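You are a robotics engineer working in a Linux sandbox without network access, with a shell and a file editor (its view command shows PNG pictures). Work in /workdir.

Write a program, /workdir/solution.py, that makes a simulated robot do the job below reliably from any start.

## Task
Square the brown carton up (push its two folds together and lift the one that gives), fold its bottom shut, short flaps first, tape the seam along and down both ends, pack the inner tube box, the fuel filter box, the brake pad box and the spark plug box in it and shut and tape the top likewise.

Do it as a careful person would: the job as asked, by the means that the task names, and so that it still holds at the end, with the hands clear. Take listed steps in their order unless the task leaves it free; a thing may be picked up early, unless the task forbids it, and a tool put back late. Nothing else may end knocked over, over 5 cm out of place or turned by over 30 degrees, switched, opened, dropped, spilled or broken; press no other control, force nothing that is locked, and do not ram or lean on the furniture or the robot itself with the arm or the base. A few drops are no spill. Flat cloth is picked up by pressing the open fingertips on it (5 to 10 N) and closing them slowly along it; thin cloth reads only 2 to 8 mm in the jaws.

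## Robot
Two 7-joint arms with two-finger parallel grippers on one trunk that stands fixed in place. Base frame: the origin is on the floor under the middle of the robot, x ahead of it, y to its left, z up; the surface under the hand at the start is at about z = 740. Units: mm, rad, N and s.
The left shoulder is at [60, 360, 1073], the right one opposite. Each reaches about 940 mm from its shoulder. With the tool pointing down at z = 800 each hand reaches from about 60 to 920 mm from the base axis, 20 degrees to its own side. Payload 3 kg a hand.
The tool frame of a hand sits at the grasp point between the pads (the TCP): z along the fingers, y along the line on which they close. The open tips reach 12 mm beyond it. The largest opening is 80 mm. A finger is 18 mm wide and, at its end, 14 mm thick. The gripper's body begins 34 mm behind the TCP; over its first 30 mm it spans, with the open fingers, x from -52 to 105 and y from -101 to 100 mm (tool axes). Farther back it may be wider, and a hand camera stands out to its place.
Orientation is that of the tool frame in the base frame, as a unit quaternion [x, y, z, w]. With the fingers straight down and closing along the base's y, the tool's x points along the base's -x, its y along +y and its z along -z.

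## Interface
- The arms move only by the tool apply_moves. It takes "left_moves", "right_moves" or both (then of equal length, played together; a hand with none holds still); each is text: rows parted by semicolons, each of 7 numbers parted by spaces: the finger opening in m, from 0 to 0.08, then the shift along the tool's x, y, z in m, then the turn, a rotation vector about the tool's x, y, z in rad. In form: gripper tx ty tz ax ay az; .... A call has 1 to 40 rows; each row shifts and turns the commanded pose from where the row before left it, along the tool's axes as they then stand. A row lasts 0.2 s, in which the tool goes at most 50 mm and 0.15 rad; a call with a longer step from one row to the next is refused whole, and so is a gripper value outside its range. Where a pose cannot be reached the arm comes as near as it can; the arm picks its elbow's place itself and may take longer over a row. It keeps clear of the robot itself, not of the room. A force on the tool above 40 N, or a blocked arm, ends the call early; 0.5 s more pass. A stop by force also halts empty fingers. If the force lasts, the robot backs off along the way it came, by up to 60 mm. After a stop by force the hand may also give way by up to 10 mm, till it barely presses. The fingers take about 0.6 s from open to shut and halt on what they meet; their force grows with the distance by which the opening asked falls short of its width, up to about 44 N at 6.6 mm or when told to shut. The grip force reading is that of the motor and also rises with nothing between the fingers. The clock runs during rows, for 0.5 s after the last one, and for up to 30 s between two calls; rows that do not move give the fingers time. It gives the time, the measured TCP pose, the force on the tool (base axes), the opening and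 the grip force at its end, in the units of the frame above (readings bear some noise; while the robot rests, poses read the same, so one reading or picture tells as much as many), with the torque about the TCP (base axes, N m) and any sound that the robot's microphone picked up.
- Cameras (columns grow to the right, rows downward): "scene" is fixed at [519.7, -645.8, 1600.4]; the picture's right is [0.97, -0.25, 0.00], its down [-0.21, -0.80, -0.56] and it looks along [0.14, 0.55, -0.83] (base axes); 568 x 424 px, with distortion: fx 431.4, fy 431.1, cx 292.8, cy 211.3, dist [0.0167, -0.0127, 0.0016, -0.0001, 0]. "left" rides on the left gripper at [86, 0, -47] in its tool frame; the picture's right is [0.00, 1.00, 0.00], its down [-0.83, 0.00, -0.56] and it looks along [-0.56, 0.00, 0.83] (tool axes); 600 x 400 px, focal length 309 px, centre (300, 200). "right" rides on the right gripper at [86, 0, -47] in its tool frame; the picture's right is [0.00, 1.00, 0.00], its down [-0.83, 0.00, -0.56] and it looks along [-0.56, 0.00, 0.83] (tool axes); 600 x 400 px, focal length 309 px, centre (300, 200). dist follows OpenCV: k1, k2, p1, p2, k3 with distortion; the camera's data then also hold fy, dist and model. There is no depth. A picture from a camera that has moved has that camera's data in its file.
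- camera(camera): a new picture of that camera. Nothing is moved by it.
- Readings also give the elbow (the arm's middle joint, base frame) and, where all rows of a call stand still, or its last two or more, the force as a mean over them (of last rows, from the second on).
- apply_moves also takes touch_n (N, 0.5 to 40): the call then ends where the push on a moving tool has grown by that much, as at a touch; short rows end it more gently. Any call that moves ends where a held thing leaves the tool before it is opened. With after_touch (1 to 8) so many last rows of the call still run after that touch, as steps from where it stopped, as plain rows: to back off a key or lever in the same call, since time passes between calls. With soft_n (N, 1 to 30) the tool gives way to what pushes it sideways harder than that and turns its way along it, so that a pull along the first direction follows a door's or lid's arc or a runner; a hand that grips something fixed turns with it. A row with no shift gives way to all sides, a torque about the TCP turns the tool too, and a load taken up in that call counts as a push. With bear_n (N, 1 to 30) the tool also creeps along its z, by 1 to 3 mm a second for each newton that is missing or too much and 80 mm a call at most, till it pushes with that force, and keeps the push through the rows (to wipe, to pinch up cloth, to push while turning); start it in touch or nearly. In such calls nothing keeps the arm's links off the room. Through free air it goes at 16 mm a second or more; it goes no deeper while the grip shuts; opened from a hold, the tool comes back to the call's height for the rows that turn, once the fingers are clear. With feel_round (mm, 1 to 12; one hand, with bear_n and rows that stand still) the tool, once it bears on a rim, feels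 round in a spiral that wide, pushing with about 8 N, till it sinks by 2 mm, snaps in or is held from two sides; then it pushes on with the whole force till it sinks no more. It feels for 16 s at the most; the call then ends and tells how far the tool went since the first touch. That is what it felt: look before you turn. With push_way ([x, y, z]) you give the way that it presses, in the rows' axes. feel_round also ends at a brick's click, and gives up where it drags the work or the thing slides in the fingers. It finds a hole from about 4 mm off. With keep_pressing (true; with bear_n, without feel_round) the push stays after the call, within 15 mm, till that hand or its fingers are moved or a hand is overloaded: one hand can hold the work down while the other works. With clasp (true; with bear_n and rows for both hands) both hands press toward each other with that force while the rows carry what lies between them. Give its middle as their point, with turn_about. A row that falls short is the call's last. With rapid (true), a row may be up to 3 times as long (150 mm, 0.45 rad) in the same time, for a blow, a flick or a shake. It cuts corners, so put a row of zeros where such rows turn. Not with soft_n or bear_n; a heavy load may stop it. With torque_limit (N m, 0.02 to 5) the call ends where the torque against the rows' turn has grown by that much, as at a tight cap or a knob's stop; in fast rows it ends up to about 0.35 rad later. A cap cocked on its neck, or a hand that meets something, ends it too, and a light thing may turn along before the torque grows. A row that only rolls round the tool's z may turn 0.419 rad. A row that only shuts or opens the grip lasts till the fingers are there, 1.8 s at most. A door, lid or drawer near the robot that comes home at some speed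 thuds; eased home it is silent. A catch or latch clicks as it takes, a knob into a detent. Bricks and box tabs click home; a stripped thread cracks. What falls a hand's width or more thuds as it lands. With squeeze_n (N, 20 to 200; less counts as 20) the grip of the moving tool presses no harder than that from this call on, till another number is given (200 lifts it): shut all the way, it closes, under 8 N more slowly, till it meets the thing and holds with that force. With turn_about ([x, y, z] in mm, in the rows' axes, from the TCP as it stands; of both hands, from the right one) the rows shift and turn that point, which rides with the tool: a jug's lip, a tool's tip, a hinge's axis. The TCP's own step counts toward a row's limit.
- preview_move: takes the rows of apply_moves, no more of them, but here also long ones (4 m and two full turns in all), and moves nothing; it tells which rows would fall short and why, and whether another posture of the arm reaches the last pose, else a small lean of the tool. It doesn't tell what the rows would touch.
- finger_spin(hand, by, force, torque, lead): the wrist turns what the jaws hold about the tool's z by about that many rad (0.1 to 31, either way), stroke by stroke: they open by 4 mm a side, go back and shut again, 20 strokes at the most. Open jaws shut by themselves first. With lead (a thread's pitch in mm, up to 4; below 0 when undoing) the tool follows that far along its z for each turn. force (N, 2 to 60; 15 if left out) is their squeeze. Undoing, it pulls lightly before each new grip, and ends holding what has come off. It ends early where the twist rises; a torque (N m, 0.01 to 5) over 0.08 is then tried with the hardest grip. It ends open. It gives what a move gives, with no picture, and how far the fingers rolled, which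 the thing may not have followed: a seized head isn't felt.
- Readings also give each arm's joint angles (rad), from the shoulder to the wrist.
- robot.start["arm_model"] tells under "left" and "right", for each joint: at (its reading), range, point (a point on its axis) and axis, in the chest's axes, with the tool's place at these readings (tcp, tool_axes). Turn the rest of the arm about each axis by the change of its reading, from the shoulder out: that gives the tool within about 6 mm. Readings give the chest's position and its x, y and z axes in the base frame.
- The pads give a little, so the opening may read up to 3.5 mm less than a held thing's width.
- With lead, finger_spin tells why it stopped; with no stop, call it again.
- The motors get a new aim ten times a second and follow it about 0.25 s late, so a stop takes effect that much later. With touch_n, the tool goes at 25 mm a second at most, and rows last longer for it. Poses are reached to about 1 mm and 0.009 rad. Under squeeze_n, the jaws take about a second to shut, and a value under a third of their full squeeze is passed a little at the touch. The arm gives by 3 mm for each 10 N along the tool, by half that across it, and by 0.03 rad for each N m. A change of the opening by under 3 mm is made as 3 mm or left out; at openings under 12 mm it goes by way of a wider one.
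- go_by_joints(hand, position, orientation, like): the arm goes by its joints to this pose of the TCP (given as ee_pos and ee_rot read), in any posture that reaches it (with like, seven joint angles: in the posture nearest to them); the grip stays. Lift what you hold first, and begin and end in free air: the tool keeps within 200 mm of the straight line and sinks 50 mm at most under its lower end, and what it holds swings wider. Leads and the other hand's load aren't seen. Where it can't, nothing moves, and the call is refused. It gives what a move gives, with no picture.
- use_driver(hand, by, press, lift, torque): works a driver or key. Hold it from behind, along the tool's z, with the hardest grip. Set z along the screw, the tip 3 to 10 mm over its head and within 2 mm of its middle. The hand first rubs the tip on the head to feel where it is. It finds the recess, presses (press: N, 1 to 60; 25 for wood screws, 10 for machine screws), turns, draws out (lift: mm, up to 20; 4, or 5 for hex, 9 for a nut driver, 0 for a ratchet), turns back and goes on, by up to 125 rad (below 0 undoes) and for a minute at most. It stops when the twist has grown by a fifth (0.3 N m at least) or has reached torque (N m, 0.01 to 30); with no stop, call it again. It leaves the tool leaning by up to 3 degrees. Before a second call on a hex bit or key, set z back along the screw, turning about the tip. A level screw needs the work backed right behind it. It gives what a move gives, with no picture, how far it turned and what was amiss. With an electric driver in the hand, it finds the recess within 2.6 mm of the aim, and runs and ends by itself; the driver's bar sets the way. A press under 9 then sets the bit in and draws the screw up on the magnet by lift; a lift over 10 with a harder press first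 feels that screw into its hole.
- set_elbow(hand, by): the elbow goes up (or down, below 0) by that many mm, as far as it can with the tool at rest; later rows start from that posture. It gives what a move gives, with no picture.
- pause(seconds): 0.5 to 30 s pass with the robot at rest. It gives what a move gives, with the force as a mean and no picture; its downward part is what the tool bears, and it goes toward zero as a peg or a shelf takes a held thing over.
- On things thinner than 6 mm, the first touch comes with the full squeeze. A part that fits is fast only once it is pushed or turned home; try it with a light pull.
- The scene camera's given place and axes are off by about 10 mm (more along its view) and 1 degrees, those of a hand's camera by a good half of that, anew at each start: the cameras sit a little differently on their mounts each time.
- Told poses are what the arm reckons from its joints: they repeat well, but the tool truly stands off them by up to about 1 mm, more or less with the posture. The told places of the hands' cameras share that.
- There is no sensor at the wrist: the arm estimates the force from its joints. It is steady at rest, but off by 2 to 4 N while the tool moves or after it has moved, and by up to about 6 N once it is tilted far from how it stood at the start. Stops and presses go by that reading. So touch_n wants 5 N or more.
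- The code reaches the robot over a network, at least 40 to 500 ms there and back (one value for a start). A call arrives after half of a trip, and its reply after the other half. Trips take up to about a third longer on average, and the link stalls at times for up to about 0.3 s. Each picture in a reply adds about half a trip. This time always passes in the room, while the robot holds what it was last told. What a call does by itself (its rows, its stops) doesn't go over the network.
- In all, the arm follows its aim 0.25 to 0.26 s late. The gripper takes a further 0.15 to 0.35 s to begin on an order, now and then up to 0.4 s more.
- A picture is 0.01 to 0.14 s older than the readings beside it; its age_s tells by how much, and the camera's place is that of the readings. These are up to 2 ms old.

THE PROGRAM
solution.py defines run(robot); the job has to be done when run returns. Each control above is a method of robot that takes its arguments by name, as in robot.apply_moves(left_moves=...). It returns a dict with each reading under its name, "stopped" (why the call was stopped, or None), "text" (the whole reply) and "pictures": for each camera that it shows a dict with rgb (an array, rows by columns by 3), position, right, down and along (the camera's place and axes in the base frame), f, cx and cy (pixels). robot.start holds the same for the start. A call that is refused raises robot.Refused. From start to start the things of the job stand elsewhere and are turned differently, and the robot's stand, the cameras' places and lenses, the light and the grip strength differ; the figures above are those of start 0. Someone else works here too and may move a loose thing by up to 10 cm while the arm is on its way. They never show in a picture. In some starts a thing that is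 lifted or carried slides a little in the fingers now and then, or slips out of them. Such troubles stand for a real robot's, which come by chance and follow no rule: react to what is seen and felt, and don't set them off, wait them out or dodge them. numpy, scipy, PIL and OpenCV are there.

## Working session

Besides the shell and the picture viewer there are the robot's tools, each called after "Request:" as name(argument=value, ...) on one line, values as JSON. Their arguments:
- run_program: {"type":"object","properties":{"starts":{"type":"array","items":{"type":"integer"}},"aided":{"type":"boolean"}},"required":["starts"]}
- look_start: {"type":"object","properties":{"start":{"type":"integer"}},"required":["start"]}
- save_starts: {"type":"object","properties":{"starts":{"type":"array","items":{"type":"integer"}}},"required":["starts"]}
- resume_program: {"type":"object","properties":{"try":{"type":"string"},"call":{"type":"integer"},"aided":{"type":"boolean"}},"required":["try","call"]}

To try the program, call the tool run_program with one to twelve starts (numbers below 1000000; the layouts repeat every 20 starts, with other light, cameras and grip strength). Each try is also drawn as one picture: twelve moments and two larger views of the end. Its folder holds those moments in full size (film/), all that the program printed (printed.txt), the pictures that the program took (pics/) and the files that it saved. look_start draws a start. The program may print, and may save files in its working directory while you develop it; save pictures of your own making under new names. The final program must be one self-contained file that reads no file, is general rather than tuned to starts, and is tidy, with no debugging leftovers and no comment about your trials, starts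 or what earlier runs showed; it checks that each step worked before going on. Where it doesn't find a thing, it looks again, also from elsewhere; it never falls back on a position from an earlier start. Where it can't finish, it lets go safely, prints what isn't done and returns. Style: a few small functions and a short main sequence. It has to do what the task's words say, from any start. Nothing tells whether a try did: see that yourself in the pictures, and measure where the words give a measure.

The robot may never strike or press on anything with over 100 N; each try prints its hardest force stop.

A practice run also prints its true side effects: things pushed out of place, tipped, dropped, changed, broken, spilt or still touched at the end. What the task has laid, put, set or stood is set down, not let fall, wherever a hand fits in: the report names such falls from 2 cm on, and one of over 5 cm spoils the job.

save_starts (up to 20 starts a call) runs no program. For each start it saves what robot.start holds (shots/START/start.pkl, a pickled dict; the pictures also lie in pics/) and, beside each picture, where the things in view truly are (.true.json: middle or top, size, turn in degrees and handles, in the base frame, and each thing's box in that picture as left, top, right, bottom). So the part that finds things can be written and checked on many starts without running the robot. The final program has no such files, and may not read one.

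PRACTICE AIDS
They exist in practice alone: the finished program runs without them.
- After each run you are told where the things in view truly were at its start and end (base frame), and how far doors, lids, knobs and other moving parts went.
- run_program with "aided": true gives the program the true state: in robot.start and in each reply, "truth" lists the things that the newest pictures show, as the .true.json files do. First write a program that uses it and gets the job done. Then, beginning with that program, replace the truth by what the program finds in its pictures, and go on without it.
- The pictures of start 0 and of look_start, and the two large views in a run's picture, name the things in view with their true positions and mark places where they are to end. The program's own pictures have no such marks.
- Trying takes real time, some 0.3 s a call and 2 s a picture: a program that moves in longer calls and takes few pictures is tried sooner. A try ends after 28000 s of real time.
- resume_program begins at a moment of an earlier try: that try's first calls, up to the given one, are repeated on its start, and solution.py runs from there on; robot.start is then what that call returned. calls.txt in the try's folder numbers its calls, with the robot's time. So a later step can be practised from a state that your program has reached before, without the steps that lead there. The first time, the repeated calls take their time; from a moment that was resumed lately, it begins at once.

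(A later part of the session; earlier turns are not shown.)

```bash
cd /workdir && cat src/e_table.py src/f_carton.py
```

```text
# ---------------------------------------------------------------- what is where

SURVEY = [{h: tool((570, y, TABLE + 380), (-sin(15), 0, -cos(15)), -X) for h, y in zip(HANDS, (-40, -420))},
          {h: tool((600, y, TABLE + 330), (0, SIDE[h] * sin(18), -cos(18)), SIDE[h] * Y) for h, y in zip(HANDS, (70, -530))},
          {h: tool((560, y, TABLE + 190), -Z, SIDE[h] * Y - 0.5 * X) for h, y in zip(HANDS, (-60, -440))}]
OFFSETS = ((0, 0, 0), (-90, 40, 20), (60, -40, 40))
WORK_YAW = {'bottom': 20, 'taped': 14, 'top': 25}


def stacked(cells, height, spacing):
    return (GRID[cells] + np.arange(height, 0, -spacing)[:, None, None] * Z).reshape(-1, 3)


def filled(parts):
    """Points all through some parts and down to the table."""
    return np.vstack([stacked(footprint([part]), part[:, 2].max() - TABLE, 6) for part in parts])


def room_from(obstacles):
    """A function that tells how far some points stay from the obstacles' points, up to 25 mm."""
    tree = cKDTree(obstacles, balanced_tree=False)
    return lambda points: min(25.0, tree.query(points, distance_upper_bound=25)[0].min())


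class Table:
    """The table and the things on it, as the hands' cameras show them."""

    def __init__(self, rig):
        self.rig, self.mounts = rig, {h: np.zeros(6) for h in HANDS}
        self.carton, self.gun = Thing('carton', 'brown', flat_shape), Thing('tape gun', 'orange', gun_shape(1), gun_shape(-1))
        self.boxes = [Thing(name, colour, *box_sides(*size)) for name, (colour, size) in BOXES.items()]
        self.loose, self.packed = [self.gun] + self.boxes, []
        self.area = self.other = self.spot = self.origin = self.home = None

    def look(self, *hands):
        return [View(self.rig.robot.camera(camera=h)['pictures'][h], self.mounts[h]) for h in hands]

    def survey(self):
        """Finds all things, the table's outline and whatever else stands on it, and calibrates the cameras."""
        things, views = [self.carton] + self.loose, []
        for offset in OFFSETS:
            for poses in SURVEY:
                self.rig.move(48, **{h: shift(*offset) @ T for h, T in poses.items()})
                views = views[-5:] + self.look('left')
                views = views[-5:] + self.look('right')
            bare, self.area = table_top(views)
            rest = self.area & (GRID[..., 1] > -800)
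            for thing in things:
                find(thing, views, rest)
                rest &= ~grown(footprint(thing.parts()), 10)
            refine(things, views, (12, 8, 5, 3), list(self.mounts.values()))
            missing = [thing.name for thing in things if agreement(thing, views) < 0.65]
            if not missing:
                break
        else:
            raise Trouble('cannot find the ' + ', the '.join(missing))
        known = grown(footprint(self.carton.parts()), 12) | grown(footprint(sum((t.parts() for t in self.loose), [])), 30)
        other = self.area & ~bare & ~known & (top_view(views, 'bare')[1] > 1)
        other = cv2.morphologyEx(other.astype(np.uint8), cv2.MORPH_OPEN, np.ones((7, 7))) > 0
        depth = np.cumsum(other, axis=0) * other        # like a leaflet's stand, it rises from its near edge
        self.other = np.vstack([GRID[depth >= k] + 2 * CELL * k * Z for k in range(1, 28)])
        self.origin = self.home = self.gun.frame

    def room(self, *ignored, planned=()):
        """A function that tells how far some points stay from the things on the table and from some planned parts."""
        parts = [part for thing in [self.carton] + self.loose if thing not in ignored for part in thing.parts()] + list(planned)
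        return room_from(np.vstack([self.other] + [filled([part]) for part in parts]))

    def overhang(self, points):
        """How far some points lie beyond the table's outline."""
        cells = np.clip(np.round((points[:, :2] - GRID[0, 0, :2]) / CELL).astype(int), 0, np.array(self.area.shape) - 1)
        return CELL * cv2.distanceTransform((~self.area).astype(np.uint8), cv2.DIST_L2, 3)[tuple(cells.T)].max()

    def track(self, thing, views):
        """Brings a thing's state up to date. Tells whether the views show the thing."""
        before = thing.state.copy()
        refine([thing], views, (14, 8, 4, 3))
        if agreement(thing, views) < 0.7:
            thing.state = before.copy()
            if search(thing, views, 120, range(-36, 37, 9)) < 0.6:
                thing.state = before
                return False
        return True

    def check(self, thing, *hands):
        """Looks at a thing from where the hands are and, failing that, from elsewhere. Tells whether it was
        found where it was thought to be, with the hands unmoved."""
        before = thing.frame
        if self.track(thing, self.look(*hands)):
            mm, rad = gap(before, thing.frame)
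            return mm < 12 and rad < 0.12
        self.seek(thing, *hands)
        return False

    def seek(self, thing, *hands):
        """Looks for a thing from several places: the carton near where it was, any other all over the table."""
        for offset in OFFSETS:
            views = []
            for poses in SURVEY[:2]:
                for hand in hands:
                    self.rig.travel(hand, [shift(*offset) @ poses[hand]], 330)
                views += self.look(*hands)
            if self.track(thing, views) if thing is self.carton else find_any_side(thing, views, self.area, thing.sides) > 0.6:
                return
        raise Trouble('cannot find the ' + thing.name)

    def stand(self, side):
        """Where the carton stands while this side is shut."""
        return self.spot @ turn(Z, WORK_YAW[side])

    def inspect(self, *others, hands=HANDS):
        """The hands look at the carton from beside it. Tells whether it is as it should be; else it is found in
        one of the other states, which are given as the arguments of `become`."""
        carton = self.carton
        expected = carton.shape, carton.frame, *carton.state[3:]
        for offset in OFFSETS:
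            for hand in hands:
                self.rig.travel(hand, [shift(*offset) @ station(self.stand('bottom'), hand)], 290)
            views, fits = self.look(*hands), []
            for state in (expected, *others):
                carton.become(*state)
                if self.track(carton, views):
                    fits.append((agreement(carton, views) + 0.1 * (state is expected), state is expected, carton.shape, carton.state))
                    if fits[-1][0] > 0.95:
                        break
            if fits:
                _, well, carton.shape, carton.state = max(fits, key=lambda entry: entry[0])
                return well
        raise Failure('cannot make the carton out')


# ---------------------------------------------------------------- planning

def swept(steps, jaw):
    """The points that the hands pass through in some steps."""
    hand = hand_points(jaw)
    return np.vstack([apply(T, hand) for poses in steps for T in poses.values()])


def thinned(points, spacing=8):
    return points[np.unique(np.round(points / spacing), axis=0, return_index=True)[1]]


def work_points():
    """The space that the carton, the hands and the gun take up around the work spot, in its frame."""
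    lying, bottom, taped, top = (turn(Z, yaw) for yaw in (0, WORK_YAW['bottom'], WORK_YAW['taped'], WORK_YAW['top']))
    steps = [flip_poses(flip, *ends, angle, 0, squeeze) for flip, *ends in (('stand', lying, bottom), ('tip', taped, lying), ('right', lying, top))
             for angle, squeeze in ((0, -30), (0, 4), (45, 4), (90, 4), (90, -25))]
    steps.append({'left': shift(y=70) @ flip_poses('stand', lying, bottom, 0, 0, -30)['left']})
    carton, gun = solid((-109, 109), (-79, 79), (0, 260)), solid((109, 232), (-30, 30), (100, 260))
    points = thinned(np.vstack([swept(steps, 44), solid((-135, 135), (-79, 79), (0, 260)), apply(top, carton), apply(top, gun)]))
    return points[(points[:, 2] < 85) | (points[:, 0] > 120)]


def plan_spots(table):
    """Work spots that both arms reach for all steps: the best one, and then ever farther to the right."""
    room, points, options = table.room(table.carton, *table.loose), work_points(), []
    for x in range(490, 621, 10):
        for stretch in range(715, 776, 10):
            spot = place(x, 360 - np.sqrt(stretch ** 2 - (x - 60) ** 2), 0)
            strain = abs(stretch - 745) / 10 + abs(x - 550) / 20 + table.overhang(apply(spot, [(-105, 0, 0)])) / 2
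            options.append((min(room(apply(spot, points)), 12) - strain, spot))
    spots = []
    for _, spot in sorted(options, key=lambda option: -option[0]):
        if not spots or spot[1, 3] < spots[-1][1, 3] - 12:
            spots.append(spot)
    return spots[:3]


def opening_points(edge, spot):
    """The space that the hands and the carton take up while it is opened from this place."""
    stages = opening_stages(edge, spot)[::2]
    hands = swept([fold_poses(edge, 0, 0, press=-7)] + [fold_poses(*stage) for stage in stages], 40)
    walls = [apply(T @ turn(X, angle), solid((-131, 131), (0, length), (0, 0)))
             for T, left, right, _, _ in [(edge, 0, 0, 0, 0)] + stages for angle, length in ((left, LONG), (-right, -SHORT))]
    points = np.vstack([hands] + walls)
    return points[points[:, 2] < TABLE + 85]


def plan_edge(table):
    """The place for the flat carton that leaves room to open it and takes the least dragging."""
    room, edge, options = table.room(table.carton), table.carton.frame, []
    card = solid((-131, 131), (-SHORT, LONG), (8, 8))
    least = min(room(apply(edge, card)), 8) - 2
    yaw = table.carton.state[2]
    moves = [(x, y, a) for x in range(-120, 61, 15) for y in range(-90, 91, 15) for a in (0, -yaw / 2, -yaw, -10, 10)]
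    for x, y, a in sorted(moves, key=lambda m: np.linalg.norm(np.multiply(m, (1, 1, 3)))):
        there = shift(x, y) @ edge @ turn(Z, a)
        stretch = np.linalg.norm(apply(there, (0, LONG, 0))[:2] - (60, 360))
        if stretch < 765 and table.overhang(apply(there, [(-70, -SHORT, 0), (-70, LONG, 0)])) < 25 \
                and min(room(apply(between(edge, there, s), card)) for s in (0.3, 0.6, 1)) > least:
            options.append((room(opening_points(there, table.spot)) - len(options) / 40, there))
            if options[-1][0] > 7 or len(options) > 150:
                break
    if not options:
        raise Trouble('there is no room for the carton')
    return max(options, key=lambda option: option[0])[1]


# ---------------------------------------------------------------- squaring, turning and folding the carton

def drag(rig, table, there):
    """Both hands press on the flat carton and slide it."""
    edge = table.carton.frame
    rig.bring(together([drag_poses(edge, 80), drag_poses(edge, 9), drag_poses(there, 9)]), 200, jaw=40)
    if table.check(table.carton, *HANDS):
        edge = table.carton.frame
        rig.move(12, **drag_poses(edge, 17))
        rig.move(6, 0.03, 2, {'bear_n': 6}, **together([drag_poses(edge, 17)] * 8 + [drag_poses(there, 17)]))
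        rig.go(**drag_poses(there, 80))
        table.carton.become(flat_shape, there)
        table.check(table.carton, *HANDS)


def open_up(rig, table):
    """Pushes the flat carton's folds together and lifts them until it has opened."""
    carton, spot = table.carton, table.spot
    beside = fold_poses(carton.frame, 0, 0, press=-6)
    rig.bring(together([lifted(beside, 80), beside] + [fold_poses(*s) for s in opening_stages(carton.frame, spot)[::2]]), 200, jaw=40)
    if not table.check(carton, *HANDS):
        raise Trouble('the carton has been moved')
    edge = carton.frame
    beside = fold_poses(edge, 0, 0, press=-6)
    rig.go(**lifted(beside, 45))
    pushes = [lifted(fold_poses(edge, 0, 0, press=mm), up) for mm, up in ((6, 0), (6, 0), (6, 6), (6, 6), (13, 6), (15, 8))]
    stuck = rig.move(8, **beside) or rig.move(4, **together(pushes)) \
        or rig.move(8, **together([fold_poses(*stage) for stage in opening_stages(edge, spot)]))
    for hand, step in (('right', shift(y=-48, z=24)), ('left', shift(y=36, z=18))):
        rig.move(5, **{hand: shift(z=40) @ rig.aim[hand] if stuck else step @ rig.aim[hand]})
    rig.move(**{h: shift(y=30 * SIDE[h], z=60) @ rig.aim[h] for h in HANDS})
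    carton.become(lying_shape(130), spot, 20)
    if not table.inspect((flat_shape, edge)):
        raise Trouble('the carton has not opened')


@persistent
def square_up(rig, table):
    for tolerance in (1, 16, 25):
        there = plan_edge(table)
        mm, rad = gap(there, table.carton.frame)
        if mm + 100 * rad < tolerance:
            break
        drag(rig, table, there)
    open_up(rig, table)


@persistent
def flip(rig, table, name, there, shape, *angles):
    """Clasps the carton by its long walls and sets it down there, turned by a quarter turn into this shape."""
    carton = table.carton
    here, before = carton.frame, (carton.shape, carton.frame, *carton.state[3:])
    lean = 0 if name == 'tip' else np.tan(np.radians(carton.state[3]))
    near = flip_poses(name, here @ shift(y=155 * lean), there, 0, 0, -6 - 30 * abs(lean))
    wide = {h: here @ shift(y=SIDE[h] * (22 + max(0, SIDE[h] * 50 * lean))) @ inv(here) @ T for h, T in near.items()}
    held, way = flip_poses(name, here, there, 0, 0, 4), flip_way(name, here, there)
    rig.bring(together([lifted(wide, 100), wide] + way), 300, jaw=44)
    cut = rig.move(**wide) or rig.move(10, **near) or rig.move(4, **held) \
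        or rig.move(15, 0.08, 0, {'clasp': True, 'bear_n': 14}, **together(way))
    if cut:
        rig.move(5, **{h: rig.aim[h] @ shift(z=-25) for h in HANDS})
    else:
        rig.move(5, **together([flip_poses(name, here, there, 90, 1, squeeze) for squeeze in (-4, -25)]))
    rig.move(**lifted(rig.aim, 60))
    carton.become(shape, there, *angles)
    if not table.inspect(before):
        raise Trouble('the carton has not turned over')


@persistent
def straighten(rig, table, side, there, tolerance):
    """If the standing carton is off its place, both hands slide it there between them."""
    carton, z = table.carton, max(HINGE[side] - 55, 90)
    for _ in range(3):
        mm, rad = gap(carton.frame, there)
        if max(mm, 210 * rad) < tolerance:
            return
        wide = wall_poses(carton.frame, z, 15)
        way = [wall_poses(frame, z, mm) for frame, mm in ((carton.frame, -1), (there, -1), (there, 15))]
        rig.bring(together([lifted(wide, 80), wide] + way), HINGE[side] + 110, jaw=80)
        if not rig.move(**wide):
            rig.move(5, 0.03, **together(way))
        rig.move(**lifted(rig.aim, 80))
        carton.become(carton.shape, there, *carton.state[3:])
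        table.inspect()


def rim_of(table, side):
    return table.carton.frame @ shift(z=HINGE[side])


def flap_states(table, side, skew):
    """The carton with its flaps at each stage of their folding."""
    stages = (0, 0, 0), (0, -52, -52), (58, -52, -52), (58, -52, 45), (58, 45, 45), (85, 80, 80)
    return [(open_shape(side), table.carton.frame, skew, *angles) for angles in stages]


@persistent
def spread_flaps(rig, table, side):
    """The long flaps are bent outward until they stay out of the hands' way."""
    arc = [spread_poses(rim_of(table, side), angle) for angle in (-10, *range(0, 111, 10), 90, 70, 50, 35)]
    rig.bring(together([lifted(arc[0], 50)] + arc), HINGE[side] + 140, jaw=60)
    if not rig.move(15, **arc[0]):
        rig.move(15, **together(arc[1:]))
    rig.move(**lifted(rig.aim, 70))
    table.carton.state[5:] = -52
    table.inspect(flap_states(table, side, table.carton.state[3])[0])
    if table.carton.state[5:].max() > -40:
        raise Trouble('the long flaps do not stay spread')


def crease_short_flaps(rig, table, side):
    """Both short flaps are folded past shut, so that they stay well folded."""
    arc = [short_flap_poses(rim_of(table, side), *step) for step in SHORT_ARC]
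    rig.bring(together([lifted(arc[0], 50)] + arc), HINGE[side] + 140, jaw=80)
    rig.go(**arc[0])
    rig.go(12, **together(arc[1:]))
    rig.go(**lifted(rig.aim, 70))
    table.carton.state[4] = 58
    if not table.inspect(flap_states(table, side, table.carton.state[3])[1]):
        raise Trouble('the short flaps have not folded')


def fold_long_flaps(rig, table, side):
    """The left hand holds the short flaps down for the right long flap, which the right hand then keeps shut, and folds the left one."""
    rim, height = rim_of(table, side), HINGE[side] + 120
    left, right = ([long_flap_pose(rim, hand, *step) for step in LONG_ARC] for hand in HANDS)
    holds = [short_hold(rim, 60), short_hold(rim, -2)] if table.carton.state[5] < -35 else []
    rig.jaw.update(left=80, right=40)
    rig.travel('right', [shift(z=40) @ right[0]] + right, height, holds + [left[-2]])
    rig.travel('left', (holds or [shift(z=100) @ left[0]]) + left, height, right[-2:])
    for z, rig.jaw['left'] in ((24, 80), (12, 73), (-2, 66)) if holds else ():
        rig.go(10, left=short_hold(rim, z))
    rig.go(right=right[0])
    rig.go(12, right=right[1:-1])
    rig.go(6, right=right[-1])
    if holds:
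        rig.go(left=[short_hold(rim, z, y) for y, z in ((52, 16), (88, 50), (120, 100))])
    rig.jaw['left'] = 40
    rig.go(left=[raised(left[0], HINGE[side] + 100), left[0]])
    rig.go(12, left=left[1:-1] + [left[-3], left[-5], shift(z=70) @ left[-5]])


def hold_shut(rig, table, side, skew):
    """The left hand takes over from the right one and holds both long flaps down."""
    rim = rim_of(table, side)
    ends = [end_hold(rim, z, y) for y, z in END_ARC]
    rig.jaw['left'] = 80
    rig.travel('left', ends + step_aside(rim), HINGE[side] + 120)
    rig.go(left=ends[1])
    rig.go(8, left=ends[2:])
    rig.go(right=rim @ shift(y=-60, z=80) @ inv(rim) @ rig.aim['right'])
    table.carton.become(shut_shape(side, skew), table.carton.frame)
    if not table.inspect(*flap_states(table, side, skew)[2:5], hands=['right']):
        raise Trouble('the flaps are not shut')
```

```bash
cd /workdir && cat src/g_take.py src/h_tape.py src/i_pack.py src/j_main.py
```

```text
# ---------------------------------------------------------------- taking things
# A way is a path of the hand in a thing's frame that begins with the grip.

def reach(rig, hand, *path):
    """The ease with which a hand can come down on a path and follow it."""
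    arm = rig.minding(hand)
    return arm.best_posture([arm.above(path[0], 280), *path], rig.joints(hand), 8)[1]


def opening(width):
    return max(width + 18, 44)


def plan_take(rig, hand, room, frame, ways, width, margin):
    """The way to take a thing at this frame that has the most room and ease, or None."""
    best = 0.04, None
    for way in ways:
        free = room(apply(frame @ way[0], hand_points(opening(width))))
        if free > margin:
            best = max(best, (min(free / 60, reach(rig, hand, *(frame @ T for T in way))), way), key=lambda entry: entry[0])
    return best[1]


def plan_shove(rig, table, hand, thing, suits):
    """The hand's pose on a thing and the shortest slide to a frame that suits, or None."""
    room, fist = table.room(thing), hand_points(0)
    body = stacked(footprint(thing.parts()), 10, 10)
    least = min(room(body), 6) - 2
    presses = [shove_pose(thing, yaw, lean) for lean in (0, 32, -32) for yaw in range(0, 360, 30)]
    presses = [press for press in presses if room(apply(press, fist)) > 5 and reach(rig, hand, press) > 0.15]
    for slide in (mm * np.array([cos(a), sin(a), 0]) for mm in range(20, 171, 15) for a in range(0, 360, 15) if presses):
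        if table.overhang(thing.frame[None, :3, 3] + slide + 50 * unit(slide)) == 0 \
                and min(room(body + s * slide) for s in np.linspace(0.1, 1, 7)) >= least and suits(pose(slide) @ thing.frame):
            frees = [min(12, *(room(apply(press, fist) + s * slide) for s in (0, 0.5, 1))) for press in presses]
            for k in np.argsort(np.negative(frees), kind='stable'):
                if frees[k] > 5 and reach(rig, hand, presses[k], pose(slide) @ presses[k]) > 0.1:
                    return presses[k], slide


def shove(rig, table, hand, thing, suits):
    """The fingertips press on a thing and slide it to a frame that suits. Tells whether there is such a frame."""
    plan = plan_shove(rig, table, hand, thing, suits)
    if plan:
        press, slide = shift(z=4) @ plan[0], plan[1]
        rig.jaw[hand] = 0
        rig.travel(hand, [shift(z=90) @ press, press, pose(slide) @ press], 280)
        if table.check(thing, hand):
            rig.move(12, **{hand: press})
            rig.move(8, 0.03, 2, {'bear_n': 12 if thing is table.gun else 6}, **{hand: [press] * 6 + [pose(slide) @ press]})
            rig.go(**{hand: shift(z=90) @ rig.aim[hand]})
            thing.state[:2] += slide[:2]
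            table.check(thing, hand)
    return bool(plan)


def grasp(rig, table, hand, thing, ways, width, squeeze):
    """One attempt to grip a thing, which is that wide between the fingers. Gives the way that was chosen if it has worked."""
    room = table.room(thing)
    way = plan_take(rig, hand, room, thing.frame, ways, width, 4)
    if way is None:
        if not shove(rig, table, hand, thing, lambda frame: plan_take(rig, hand, room, frame, ways, width, 12)):
            raise Trouble('there is no room to take the ' + thing.name)
        return None
    rig.jaw[hand] = opening(width)
    rig.travel(hand, [shift(z=100) @ thing.frame @ way[0]] + [thing.frame @ T for T in way], 280)
    if table.check(thing, hand):
        take = thing.frame @ way[0]
        rig.go(**{hand: shift(z=35) @ take})
        if not rig.move(10, options={'touch_n': 10}, **{hand: take}):
            rig.grip(squeeze, **{hand: 0})
            if abs(rig.width(hand) - width) < 6:
                return way
        rig.grip(**{hand: opening(width)})
        rig.move(**{hand: shift(z=100) @ take})
        table.check(thing, hand)


def carry_aside(rig, table, box, suits):
    """A box is lifted over its neighbours to the nearest frame that suits. Tells whether there is such a frame."""
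    length, width, _ = box.size
    ways, room = box_ways(box_grip(box, 0, length / 2, 6)), table.room(box)
    rim, body = solid((-length / 2 - 10, length / 2 + 10), (-width / 2 - 10, width / 2 + 10), (0, 0), 200), solid(*np.c_[-box.size, box.size] / 2)
    places = [place(*state) for state in block(range(350, 851, 20), range(-60, 301, 20), range(-65, 90, 30))]
    there = next((frame for frame in sorted(places, key=lambda frame: gap(frame, box.frame)[0])
                  if table.overhang(apply(frame, rim)) == 0 and room(apply(frame, body)) > 15 and suits(frame)
                  and plan_take(rig, 'left', room, frame, ways, width, 8)), None)
    if there is not None and grasp(rig, table, 'left', box, ways, width, 20):
        put = there @ plan_take(rig, 'left', room, there, ways, width, 0)[0]
        rig.travel('left', [shift(z=80) @ put, put], 140)
        rig.go(left=shift(z=15) @ put)
        rig.move(4, options={'touch_n': 8}, left=put)
        rig.grip(left=opening(width))
        rig.go(left=shift(z=100) @ put)
        box.become(box.shape, there)
        table.check(box, 'left')
    return there is not None


def place_test(rig, table, thing, work):
    """A function that tells whether a thing at some frame is out of the work's way and can be taken beside the standing carton."""
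    if thing is table.gun:
        hand, ways, width, shape, gone = 'right', [[GUN_GRIP]], HANDLE, shut_shape('bottom', 0)(), []
    else:
        hand, ways, width = 'left', box_ways(box_grip(thing, *BOX_GRIPS[PACKING[thing.name][1]])), thing.size[1]
        shape, gone = open_shape('top')(0, 0, -55, -55), table.boxes[:table.boxes.index(thing)]
    room = table.room(table.carton, thing, *gone, planned=[apply(table.stand('top'), part) for part in shape])
    body = apply(inv(thing.frame), filled(thing.parts()))
    return lambda frame, margin=14: work(apply(frame, body)) > margin and plan_take(rig, hand, room, frame, ways, width, margin)


def move_one_aside(rig, table, misplaced):
    """One of some things, each with its place's test, is slid or else carried to where the test is passed."""
    return any(shove(rig, table, 'right' if thing is table.gun else 'left', thing, suits) for thing, suits in misplaced) \
        or any(carry_aside(rig, table, thing, suits) for thing, suits in misplaced if thing is not table.gun)


@persistent
def make_room(rig, table):
    """Chooses a work spot that can be cleared for the carton and the hands, and clears it."""
    for table.spot in plan_spots(table):
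        work = room_from(np.vstack([apply(table.spot, work_points()), opening_points(plan_edge(table), table.spot)]))
        for _ in range(10):
            tests = [(thing, place_test(rig, table, thing, work)) for thing in sorted(table.loose, key=lambda thing: -gap(thing.frame, table.spot)[0])]
            misplaced = [(thing, suits) for thing, suits in tests if not suits(thing.frame, 7)]
            table.home = table.gun.frame
            if not misplaced:
                return
            if not move_one_aside(rig, table, misplaced):
                break


# ---------------------------------------------------------------- taping

def turn_gun_over(rig, table):
    """The gun is lifted by its handle's end, so that it hangs, and is laid down at its home the other way over."""
    gun = table.gun
    ways = [[hang_pose(-1, camera, *point) for point in GUN_UP] for camera in (X, -X)]
    way = grasp(rig, table, 'right', gun, ways, HANDLE, 20)
    if way:
        down = [table.home @ hang_pose(1, -X if way is ways[0] else X, *point) for point in GUN_DOWN]
        rig.go(20, right=[gun.frame @ T for T in way[1:]])
        rig.travel('right', down, 0)
        rig.go(15, 0.08, right=down[1:])
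        lay_gun_down(rig, table)


def lay_gun_down(rig, table):
    rig.grip(right=60)
    rig.move(right=shift(z=100) @ rig.aim['right'])
    table.gun.become(table.gun.sides[0], table.home)
    table.check(table.gun, 'right')


def take_gun(rig, table):
    gun = table.gun
    for _ in range(8):
        if gun.shape is not gun.sides[0]:
            turn_gun_over(rig, table)
        elif grasp(rig, table, 'right', gun, [[GUN_GRIP]], HANDLE, 200):
            return rig.go(15, right=shift(z=80) @ rig.aim['right'])
    raise Trouble('cannot pick the tape gun up')


def bring_gun_home(rig, table, last):
    """The gun is laid back where it was taken from or, the last time, where it lay at first if there is room. If it has
    left the fingers, it is first found and picked up."""
    room, body = table.room(table.gun), apply(table.origin, np.vstack(gun_shape(1)()))
    if last and room(body) > 12 and plan_take(rig, 'right', room, table.origin, [[GUN_GRIP]], HANDLE, 12):
        table.home = table.origin
    gun, grip, lost = table.gun, table.home @ GUN_GRIP, not rig.holds('right')
    for _ in range(6):
        try:
            if lost:
                rig.grip(right=60)
                table.seek(gun, *HANDS)
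            if not rig.holds('right'):
                mm, rad = gap(gun.frame, table.home)
                if gun.shape is gun.sides[0] and mm < 25 and rad < 0.2:
                    return
                take_gun(rig, table)
            rig.travel('right', [shift(z=90) @ grip, grip], 300)
            rig.go(right=shift(z=25) @ grip)
            rig.move(6, options={'touch_n': 10}, right=shift(z=1) @ grip)
            lay_gun_down(rig, table)
            lost = False
        except Trouble as why:
            print('The tape gun: %s.' % why)
            lost = not rig.holds('right')
    raise Failure('cannot put the tape gun back')


def roll(rig, rim, *way, step=8):
    """The roller runs along a way of (x, z, lean). Tells whether tape was heard coming off the roll."""
    rig.go(50, right=roller_path(rim, way, step))
    if abs(rig.width('right') - HANDLE) > 4:
        raise Trouble('the gun has turned in the fingers')
    return rig.heard('rip')


def lay_tape(rig, rim, *way, step=8):
    if not roll(rig, rim, *way, step=step) or rig.heard('snap'):
        raise Trouble('the tape has not been laid in one piece')


def press_on_end(rig, rim, xs, away, first, last, lean):
    """The roller runs on an end wall from one height to another, ever nearer until the tape takes. Gives its x."""
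    for x in xs:
        if roll(rig, rim, (away, first, lean), (x, first, lean), (x, last, lean)):
            return x
        roll(rig, rim, (x, last, lean), (away, last, lean), (away, first, lean))
    raise Trouble('the tape does not take on an end of the carton')


def tape_seam(rig, table, side):
    """The gun runs up the far end, along the seam and down the near end, where its blade cuts. The left hand
    holds the flaps shut, first ahead of it and then beside it."""
    rim = rim_of(table, side)
    ways = [roller_pose(rim, *point) for point in ((135, -LEG, 6), (100, 18, 0), (0, 9, 0), (-130, 0, 54), (-112, -LEG, 54), (-125, -LEG, 38))]
    rig.travel('right', ways, HINGE[side] + 200, [side_hold(rim, 0)])
    x = press_on_end(rig, rim, (111, 106, 101), 135, -LEG, -30, 6)
    edge = apply(inv(rim) @ rig.pose('right') @ inv(GUN_GRIP), ROLLER)[0] - 17
    lay_tape(rig, rim, (x, -30, 6), (x, -2, 6), (x, 18, 4), (edge, 19, 0), (edge, 9, 0), (edge - 10, 9, 0), step=3)
    lay_tape(rig, rim, (edge - 10, 9, 0), (50, 9, 0))
    rig.go(left=step_aside(rim))
    rig.go(5, left=side_hold(rim, -8))
    lay_tape(rig, rim, (50, 9, 0), (10, 9, 0), (-90, 9, 54))
    roll(rig, rim, (-90, 9, 54), (-120, 9, 54), (-130, 0, 54), (-130, -12, 54))
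    x = press_on_end(rig, rim, (-113, -108, -103), -130, -12, -34, 54)
    roll(rig, rim, (x, -34, 54), (x, -LEG, 54))
    roll(rig, rim, (x, -LEG, 54), (x, -LEG, 38))
    roll(rig, rim, (x, -LEG, 38), (-130, 5 - LEG, 42), (-130, 25, 50), (-70, 80, 10))


# ---------------------------------------------------------------- packing

def heights(boxes, points):
    """How high the packed boxes or the floor reach under some points."""
    tops = np.full(len(points), TABLE + FLOOR)
    for box in boxes:
        over = (np.abs(apply(inv(box.frame), points)[:, :2]) < box.size[:2] / 2 + 2.5).all(1)
        tops[over] = np.maximum(tops[over], box.parts()[0][:, 2].max())
    return tops


def plan_put(rig, table, hand, box, grip):
    """The best way to set a box that is held by this grip into the carton: a cost, the grip, the hand's pose and the
    height at which the box comes to rest. A good one lets it settle by little, where it lies steady and well under the flaps."""
    length, width, height = box.size
    underside, options = solid((-length / 2, length / 2), (-width / 2, width / 2), (0, 0), 8), []
    fingers = solid((-9, 9), (-width / 2 - 20, width / 2 + 20), (12, 12))
    for x, y in block((-47, -37, -27, -17, -7, 7, 17, 27, 37, 47), np.clip(range(-30, 31, 4), width / 2 - 48, 48 - width / 2), [0])[:, :2]:
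        put = put_pose(table.carton.frame, x, y)
        points = np.vstack([apply(put @ inv(grip), underside), apply(put, fingers)])
        tops = heights(table.packed, points)
        put = shift(z=max(0, (tops - points[:, 2]).max() + 1)) @ put
        rest = tops[:len(underside)].max()
        bearing = underside[tops[:len(underside)] > rest - 6, :2]
        steady = min(-bearing.min(0).max(), bearing.max(0).min())
        fall = apply(put @ inv(grip), (0, 0, height / 2))[2] - rest - height / 2
        stray = abs(y - PACKING[box.name][0]) / 4 + abs(abs(x) - 25) / 10
        options.append((fall + stray + 2 * max(0, 14 - steady) + 3 * max(0, rest + height - TABLE - 80), grip, put, rest - TABLE))
    options.sort(key=lambda option: option[0])
    return next((option for option in options if reach(rig, hand, option[2]) > 0.05), options[0])


def plan_packing(rig, table, hand, box):
    """The best way to set a box into the carton among those with a grip for which there is room."""
    options = sorted((plan_put(rig, table, hand, box, box_grip(box, *way)) for way in BOX_GRIPS), key=lambda option: option[0])
    room = table.room(box)
    return next((option for option in options if option[0] < options[0][0] + 18
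                 and plan_take(rig, hand, room, box.frame, box_ways(option[1]), box.size[1], 4)), options[0])[1:]


def is_inside(rig, table, hand, box, x):
    """Looks into the carton. If the box is there, it counts as packed, where it is seen to lie."""
    rig.travel(hand, [peer_pose(table.carton.frame, x)], 262)
    views = table.look(hand)
    inside = footprint([apply(table.carton.frame, block((-LONG / 2, LONG / 2), (-SHORT / 2, SHORT / 2), [0]))])
    if (top_view(views, box.colour, 30)[0] * inside).sum() * CELL ** 2 < 300:
        return False
    box.ground = 'brown'
    if not table.track(box, views):
        bases = {FLOOR} | {other.parts()[0][:, 2].max() - TABLE for other in table.packed}
        find_any_side(box, views, inside, [box_shape(*np.ptp(side()[0], axis=0), base) for side in box.sides for base in bases])
    table.loose.remove(box)
    table.packed.append(box)
    return True


@persistent
def pack_box(rig, table, box):
    hand = 'left' if apply(inv(table.carton.frame), box.frame[:3, 3])[1] > -60 else 'right'
    grip, put, rest = plan_packing(rig, table, hand, box)
    width = box.size[1]
    if not grasp(rig, table, hand, box, box_ways(grip), width, 20):
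        raise Trouble('the %s is not in the fingers' % box.name)
    try:
        rig.travel(hand, [shift(z=60) @ put, put], 280)
        rig.move(8, options={'touch_n': 8}, **{hand: put})
        rig.grip(**{hand: width + 10})
        box.become(box_shape(*box.size, rest), put @ inv(grip))
    except Trouble as why:
        print('The %s: %s.' % (box.name, why))
        rig.let_go()
    if not is_inside(rig, table, hand, box, apply(inv(table.carton.frame), put[:3, 3])[0]):
        table.seek(box, *HANDS)
        table.inspect()
        raise Trouble('the %s is not in the carton' % box.name)


# ---------------------------------------------------------------- the job

def shut_and_tape(rig, table, side):
    """After a mishap the gun is brought home, and the flaps are shut from where they stand and taped anew."""
    carton, skew = table.carton, table.carton.state[3]
    for _ in range(6):
        try:
            if carton.state[5:].max() < -35:
                crease_short_flaps(rig, table, side)
                skew = carton.state[3]
            fold_long_flaps(rig, table, side)
            hold_shut(rig, table, side, skew)
            take_gun(rig, table)
            table.home = table.gun.frame
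            tape_seam(rig, table, side)
            taped = True
        except Trouble as why:
            print('Shutting the %s: %s.' % (side, why))
            rig.move(right=shift(z=100) @ rig.aim['right'])
            taped = False
        rig.move(left=pose(60 * carton.frame[:3, 1] + 90 * Z) @ rig.aim['left'])
        bring_gun_home(rig, table, last=taped and side == 'top')
        stages = flap_states(table, side, skew)
        carton.become(*((shut_shape(side, skew), carton.frame) if taped else stages[4]))
        if table.inspect(*stages[1:5 if taped else 6]) and taped:
            return
    raise Failure('the %s is not taped' % side)


def run(robot):
    rig = Rig(robot)
    table = Table(rig)
    try:
        table.survey()
        make_room(rig, table)
        square_up(rig, table)
        flip(rig, table, 'stand', table.stand('bottom'), open_shape('bottom'), 0, 0, 0, 0)
        straighten(rig, table, 'bottom', table.stand('bottom'), 35)
        spread_flaps(rig, table, 'bottom')
        shut_and_tape(rig, table, 'bottom')
        straighten(rig, table, 'bottom', table.stand('taped'), 15)
        flip(rig, table, 'tip', table.spot, lying_shape(59), 0)
        flip(rig, table, 'right', table.stand('top'), open_shape('top'), 0, 0, 0, 0)
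        straighten(rig, table, 'top', table.stand('top'), 35)
        spread_flaps(rig, table, 'top')
        for box in table.boxes:
            pack_box(rig, table, box)
        table.inspect()
        shut_and_tape(rig, table, 'top')
    except (Trouble, Failure) as why:
        print('Not done: %s.' % why)
        rig.let_go()
```

```bash
cd /workdir && cat dev/dbg.py dev/full.py build.sh && cat runs/089_start131/log.txt | tail -60
```

```text
# ---------------------------------------------------------------- dev only
import pickle
np.set_printoptions(precision=1, suppress=True, linewidth=200)
def truth(r): return {t['name'].replace('brown carton ', ''): t for t in r.get('truth', [])}
def angles(T): return ' '.join('%s=%.0f' % (''.join(w[0] for w in n.split()), t['now']) for n, t in sorted(T.items()) if 'now' in t and abs(t['now']) > 1.5 and n not in ('back wall', 'right wall'))
def heard(rig): return ' '.join(l for l in rig.now['text'].split('\n') if 'heard' in l)
def log(rig, tag, cam=None):
    L = rig.now; T = truth(rig.robot.camera(camera=cam) if cam else L); c = T.get('brown carton')
    print('%s t=%.0f %s| %s | %s FL %s FR %s' % (tag, L['time'], (L['stopped'] or '')[:60], angles(T), '%s y%.0f t%.0f' % (np.array(c['centre']).astype(int), c['yaw'], c['tilt']) if c else '', rig.force('left'), rig.force('right')), heard(rig))
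    return T
class Counted:
    def __init__(s, robot): s.r, s.n, s.start, s.Refused, s.T = robot, 0, robot.start, robot.Refused, {}
    def __getattr__(s, k):
        def call(**a):
            try: out = getattr(s.r, k)(**a)
            except s.Refused as why: print('   #%d refused %s: %s' % (s.n, k, str(why)[:110])); raise
            s.n += 1
            if k == 'camera': s.T.update(truth(out))
            else:
                odd = [l for l in out['text'].split('\n') if 'heard' in l or 'out of reach' in l or not (':' in l[:24] and l.split(':')[0].split('_')[0].split()[0] in ('time', 'left', 'right', 'chest')) and l.strip() and not l.startswith(('truth', '[{'))]
                odd = [l for l in odd if not any(w in l for w in ('pressed toward', 'crept', 'mean over', 'joints allow', 'stops so far'))]
                if odd: print('   #%d t=%.0f %s' % (s.n, out['time'], ' / '.join(odd)[:170]))
            return out
        return call
_rig_init = Rig.__init__
def _init(self, robot): _rig_init(self, Counted(robot))
Rig.__init__ = _init
def true_of(T, thing):
    if thing.name != 'carton':
        t = T.get(thing.name) or T.get('blue ' + thing.name); return t and np.r_[t['centre'][:2], t['yaw'], t['centre'][2] - TABLE, t['tilt']]
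    a, b = T.get('left wall'), T.get('right wall')
    if not (a and b): return None
    return np.r_[(np.array(a['centre'][:2]) + b['centre'][:2]) / 2, T['brown carton']['yaw'] if 'brown carton' in T else np.nan]
_track = Table.track
def track(self, thing, views):
    b = thing.state.copy(); ok = _track(self, thing, views); R = self.rig.robot
    print('  #%d t=%.0f see %s %s %.2f was %s is %s true %s %s' % (R.n, self.rig.now['time'], thing.name.split()[0], ok, agreement(thing, views), b[:3], thing.state, true_of(R.T, thing), angles(R.T) if thing is self.carton else '')); R.T = {}
    return ok
Table.track = track
def snapshot(rig, table, tag):
    pickle.dump(dict(aim=rig.aim, jaw=rig.jaw, mounts=table.mounts, area=table.area, other=table.other, spot=table.spot, home=table.home, origin=table.origin, states=[t.state for t in [table.carton, table.gun] + table.boxes], shapes=[t.shape()[0] for t in table.boxes], loose=[t.name for t in table.loose]), open('snap_%d.pkl' % rig.robot.n, 'wb'))
    print('== %s done at call %d t=%.0f' % (tag, rig.robot.n, rig.now['time']))
def restore(robot, blob, shape):
    import base64, zlib
    d = pickle.loads(zlib.decompress(base64.b64decode(blob))); rig = Rig(robot); table = Table(rig)
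    rig.aim, rig.jaw, table.mounts, table.area, table.other, table.spot = (d[k] for k in ('aim', 'jaw', 'mounts', 'area', 'other', 'spot'))
    for t, s in zip([table.carton, table.gun] + table.boxes, d['states']): t.state = s
    table.home = d.get('home', table.gun.frame); table.origin = d.get('origin', table.home)
    for t, c in zip(table.boxes, d['shapes']):
        t.shape = box_shape(*np.ptp(c, axis=0), c[:, 2].min())
        if t.name not in d['loose']: table.packed.append(t); t.ground = 'brown'
    table.loose = [t for t in table.loose if t.name in d['loose']]; table.carton.shape = shape
    return rig, table
def _wrap(name):
    f = globals().get(name)
    def g(rig, table, *a, **k):
        out = f(rig, table, *a, **k); snapshot(rig, table, name + ' ' + ' '.join(str(getattr(x, 'name', x)) for x in a[:1] if not isinstance(x, np.ndarray))); return out
    if f: globals()[name] = g
for _n in ('drag', 'square_up', 'flip', 'crease_short_flaps', 'fold_long_flaps', 'hold_shut', 'straighten', 'take_gun', 'turn_gun_over', 'bring_gun_home', 'tape_seam', 'spread_flaps', 'pack_box', 'make_room', 'carry_aside'): _wrap(_n)
def verbose(rig, frame):
    """logs the carton's true place in the frame after every move"""
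    move = rig.move
    def logged(*a, **k):
        out = move(*a, **k); n = rig.robot.n; rig.robot.camera(camera='scene'); T = rig.robot.T; rig.robot.T = {}; rig.robot.n = n
        w = T.get('back wall') or T.get('brown carton'); c = T.get('brown carton')
        p = apply(inv(frame), c['centre']) if c else np.zeros(3); R = frame[:3, :3].T
        print(' #%d %s c%s y%s %s | L%s R%s' % (n, '+'.join(h[0] + str(apply(inv(frame), rig.pose(h)[:3, 3]).astype(int)) for h in HANDS if h in k), p[:2], c and c['yaw'], angles(T), R @ rig.force('left'), R @ rig.force('right')), apart(rig))
        return out
    rig.move = logged
def apart(rig):
    def skeleton(h):
        T, P, A = rig.arm[h].forward(rig.joints(h)); H = hand_points(rig.width(h)); H = H[H[:, 2] > -105][::2]
        return {'fore': rig.arm[h].forearm(P, A), 'wrist': hand_balls(T)[:3], 'hand': np.c_[apply(T, H), np.zeros(len(H))]}
    L, R = skeleton('left'), skeleton('right')
    return ' '.join('%s%s%d' % (a[0], b[0], d) for d, a, b in sorted(((cdist(a[:, :3], b[:, :3]) - a[:, 3:] - b[:, 3]).min(), na, nb) for na, a in L.items() for nb, b in R.items())[:2] if d < 50)
_shove = shove
def shove(rig, table, hand, thing, suits):
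    b = thing.state.copy(); ok = _shove(rig, table, hand, thing, suits); print('== shove', thing.name, ok, thing.state - b); return ok
def peek(rig, hand, eye, target, height=300, side=None):
    along = unit(np.subtract(target, eye)); best = None
    for a in range(0, 360, 30):
        up = unit(np.cross(along, Z)); R0 = np.column_stack([up, np.cross(along, up), along]) @ rot(np.radians(a) * Z)
        M = pose((86, 0, -47), np.column_stack([(0, 1, 0), unit((-0.83, 0, -0.56)), unit((-0.56, 0, 0.83))]))
        T = pose(eye, R0) @ inv(M)
        if T[2, 2] < -0.3 and apply(T, hand_points(80))[:, 2].min() > TABLE + 90:
            e = rig.arm[hand].best_posture([T], rig.joints(hand), 6)[1] - 0.3 * gap(T, rig.aim[hand])[1]
            if best is None or e > best[0]: best = e, T
    rig.travel(hand, [best[1]], height); rig.robot.camera(camera=hand)
def gun_log(rig, rim, tag):
    h = heard(rig); rig.robot.T = {}; rig.robot.camera(camera='scene'); T = rig.robot.T; g = T.get('blue tape gun'); s = ''
    if g:
        N = rig.pose('right') @ inv(GUN_GRIP); v = apply(inv(N), g['handles'][0]) - apply(inv(N), g['centre'])
        s = 'tw %.1f piv %.1f c%s' % (np.degrees(np.arctan2(-v[1], -v[0]) - np.arctan2(18.3, 92.9)), np.degrees(np.arctan2(v[2], -v[0])), apply(inv(N), g['centre']) + (38.5, 9, -29))
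    c = T.get('brown carton')
    print(tag, s, 'w%.1f' % rig.width('right'), rim[:3, :3].T @ rig.force('right'), ' '.join('%.0f' % t['now'] for n, t in sorted(T.items()) if n in ('back bottom flap', 'front bottom flap', 'back top flap', 'front top flap')), apply(inv(rim), c['centre'])[:2] if c else '', h[6:40], apart(rig))
_roll = roll
def roll(rig, rim, *way, **k):
    ok = _roll(rig, rim, *way, **k); gun_log(rig, rim, '  #%d %s' % (rig.robot.n, np.round(way[-1]))); return ok
import builtins, traceback
LINES = []
def print(*a):
    LINES.append(' '.join(str(x) for x in a)); open('log.txt', 'a').write(LINES[-1] + '\n')
def digest():
    keep = [l for l in LINES if any(w in l for w in ('stopped', 'refused', 'thud', 'leant', 'Not done', 'The ', 'Shutting', 'Trying', ' False ', 'Error', 'reach', 'end t='))]
    builtins.print('\n'.join(l[:170] for l in keep[-12:]))
_run = run
_put = bring_gun_home
def bring_gun_home(rig, table, last):
    _put(rig, table, last)
    if PEEK:
        rim = pose(table.carton.frame[:3, 3] + (table.carton.parts()[0][:, 2].max() - TABLE) * Z, table.carton.frame[:3, :3])
        try:
            peek(rig, 'left', apply(rim, (-215, 130, 90)), apply(rim, (-108, 0, -30)), 330); peek(rig, 'left', apply(rim, (215, 130, 90)), apply(rim, (108, 0, -30)), 330)
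        except Exception as e: print('peek', e)
PEEK = True
def run(robot):
    try: _run(robot)
    except Exception: print('Error', traceback.format_exc()[-600:])
    T = truth(robot.camera(camera='scene')); print('end t=%.0f' % robot.pause(seconds=0.5)['time'], angles(T)); digest()
#!/bin/bash
# build.sh [experiment [snapshot.pkl]]: solution.py = src/*.py (+ dev/dbg.py + BLOB + experiment)
cd /workdir
if [ -n "$1" ]; then cat src/*.py dev/dbg.py > solution.py
  if [ -n "$2" ]; then python3 -c "import base64,zlib,sys; print('BLOB = %r' % base64.b64encode(zlib.compress(open('$2','rb').read())))" >> solution.py; fi
  cat dev/$1.py >> solution.py
else cat src/*.py > solution.py; fi
python3 -m py_compile solution.py
  #151 [89.  9.  0.] tw -0.5 piv 0.4 c[2.8 0.3 0.1] w21.9 [0.9 0.9 7.9] 90 90 -0 [ 0.2 74.5]  rip, rip 
   #153 t=316 heard: rip
  #153 [50  9  0] tw -0.8 piv -0.1 c[ 2.5 -0.   0.2] w21.9 [0.4 1.3 5.3] 90 90 -0 [ 0.2 74.5]  rip 
   #157 t=327 heard: rip, rip, rip, rip
  #157 [-90   9  54] tw -0.9 piv -0.2 c[2.5 0.4 0.6] w21.9 [0.5 0.3 0.4] 90 90 -0 [ 0.7 75.4]  rip, rip, rip, rip 
  #159 [-130  -12   54] tw -0.0 piv 0.2 c[1.6 0.7 0.5] w21.9 [-1.1  0.1 -3.7] 90 90 -0 [ 0.7 75.4]  
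   #161 t=332 heard: rip
  #161 [-113  -34   54] tw -0.8 piv -0.3 c[2.5 0.8 0.3] w22.2 [-6.4  0.2 -1.8] 90 90 1 [ 2.5 74.5]  rip 
   #163 t=333 heard: rip
  #163 [-113.  -52.   54.] tw -1.0 piv -0.4 c[2.6 0.7 0.4] w22.2 [-7.1  0.7 -0.6] 90 90 1 [ 2.5 74.5]  rip 
   #165 t=335 heard: snap
  #165 [-113.  -52.   38.] tw -0.7 piv -0.3 c[2.3 0.6 0.5] w22.2 [-9.1  0.9 -1.6] 90 90 1 [ 2.5 74.5]  snap 
  #167 [-70  80  10] tw -1.2 piv -0.3 c[ 2.7 -0.1  1. ] w22.2 [-1.7  0.8 -4.6] 90 90 1 [ 2.5 74.5]  
== tape_seam bottom done at call 168 t=342
  #175 t=353 see tape True 0.79 was [ 700.7 -622.9   22. ] is [ 700.8 -626.    22. ] true [ 669. -647.   22.   29.    0.] 
== bring_gun_home False done at call 175 t=353
  #183 t=367 see carton True 0.95 was [ 554.2 -195.2   25.7] is [ 556.3 -193.1   28.7] true [ 553.5 -194.  -152. ] bbf=90 fbf=90 ftf=2 lbf=90 lw=87 rbf=90
  #194 t=386 see carton True 0.95 was [ 550.  -201.2   14. ] is [ 561.5 -198.9   13.8] true [ 560.5 -198.5 -166. ] bbf=90 fbf=90 lbf=90 lw=87 rbf=90
== straighten bottom done at call 194 t=386
  #210 t=422 see carton True 0.92 was [ 550.  -201.2    0. ] is [ 549.  -196.    -1.3   -3.2] true None bbf=90 fbf=90 lbf=90 rbf=90
== flip tip done at call 210 t=422
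  #226 t=458 see carton True 0.97 was [ 550.  -201.2   25. ] is [ 550.7 -199.5   24.3   -2.8    0.4   -1.1   -4. ] true [ 550. -200.   24.] bbf=90 fbf=90 lw=88 rbf=90
== flip right done at call 226 t=458
== straighten top done at call 226 t=458
  #235 t=475 see carton True 0.95 was [ 550.7 -199.5   24.3] is [ 549.9 -199.1   23.4   -3.1    0.8  -52.7  -52. ] true [ 549.5 -200.    24. ] bbf=90 btf=-56 fbf=90 ftf=-56 lw=88 rbf=90
== spread_flaps top done at call 235 t=475
  #239 t=482 see inner True 0.94 was [722.2  15.5 -80.8] is [721.1  14.8 -81.3] true [721.  15. -81.  22.   0.] 
  #249 t=503 see inner True 0.91 was [ 552.7 -223.    23.4] is [ 556.4 -225.5   21.6] true [ 555. -226.   21.   29.    0.] 
== pack_box inner tube box done at call 249 t=503
  #253 t=511 see fuel True 0.93 was [752.3 -11.1 -82.7] is [771.7  -6.1 -81.5] true [771.  -6. -82.  20.   0.] 
Trying again: the fuel filter box is not in the fingers.
  #257 t=515 see fuel True 0.93 was [771.7  -6.1 -81.5] is [771.2  -5.8 -81.4] true [771.  -6. -82.  20.   0.] 
   #261 refused go_by_joints: it found no way there; nothing moved
  #268 t=536 see fuel True 0.83 was [ 518.6 -183.2   23.4] is [ 513.  -174.6   17.2] true [ 512. -175.   16.   27.    4.] 
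== pack_box fuel filter box done at call 268 t=536
  #270 t=539 see brake True 0.94 was [481.3  50.2  32.8] is [482.   50.7  32.8] true [482.  50.  33.  11.   0.] 
   #275 t=551 stopped in row 8 (left hand): the force on the tool changed by as much as was asked; the commanded pose now lies on the row's line, as far along as the tool got
  #278 t=554 see brake True 0.79 was [ 547.6 -224.1   23.4] is [ 547.2 -225.4   24.5] true [ 547. -225.   24.   62.    0.] 
== pack_box brake pad box done at call 278 t=554
  #282 t=562 see spark True 0.93 was [574.   35.6  43.6] is [574.6  35.7  43.7] true [ 574.   35. -136.   13.    0.] 
  #292 t=580 see spark True 0.69 was [ 538.9 -171.2   23.4] is [ 524.1 -157.9   29.2] true [ 546. -171.   25.   57.    5.] 
== pack_box spark plug box done at call 292 t=580
  #296 t=586 see carton True 0.93 was [ 549.9 -199.1   23.4] is [ 546.4 -197.1   23.2   -3.2    0.3  -52.5  -52.1] true [ 546.  -197.5   23. ] bbf=90 btf=-56 fbf=90 ftf=-56 lw=88 rbf=90
  #307 t=606 see carton True 0.93 was [ 546.4 -197.1   23.2] is [ 546.8 -196.    24.5   -1.7   60.   -53.   -51.8] true [ 546.  -196.5   25. ] bbf=90 btf=-56 fbf=90 ftf=-56 ltf=58 lw=88 rbf=90 rtf=60
== crease_short_flaps top done at call 307 t=606
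== fold_long_flaps top done at call 320 t=634
  #326 t=646 see carton True 0.94 was [ 546.8 -196.    24.5] is [ 548.1 -194.1   25.8] true [ 544.5 -196.    25. ] bbf=90 btf=90 fbf=90 ftf=90 lbf=90 ltf=90 lw=88 rbf=90 rtf=90
== hold_shut top done at call 326 t=646
  #328 t=651 see tape True 0.81 was [ 700.8 -626.    22. ] is [ 700.7 -626.4   22. ] true [ 669. -647.   22.   29.    0.] 
== take_gun  done at call 332 t=658
   #333 t=662 heard: thud / stopped in row 16 (right hand): the held thing left the tool; the commanded pose is now the measured one
Shutting the top: stopped in row 16 (right hand): the held thing left the tool; the commanded pose is now the measured one.
The tape gun: the left arm does not reach.
The tape gun: the left arm does not reach.
The tape gun: the left arm does not reach.
The tape gun: the left arm does not reach.
The tape gun: the left arm does not reach.
The tape gun: the left arm does not reach.
Not done: cannot put the tape gun back.
end t=886 btf=44 ftf=44 ltf=88 lw=88 rtf=88
```

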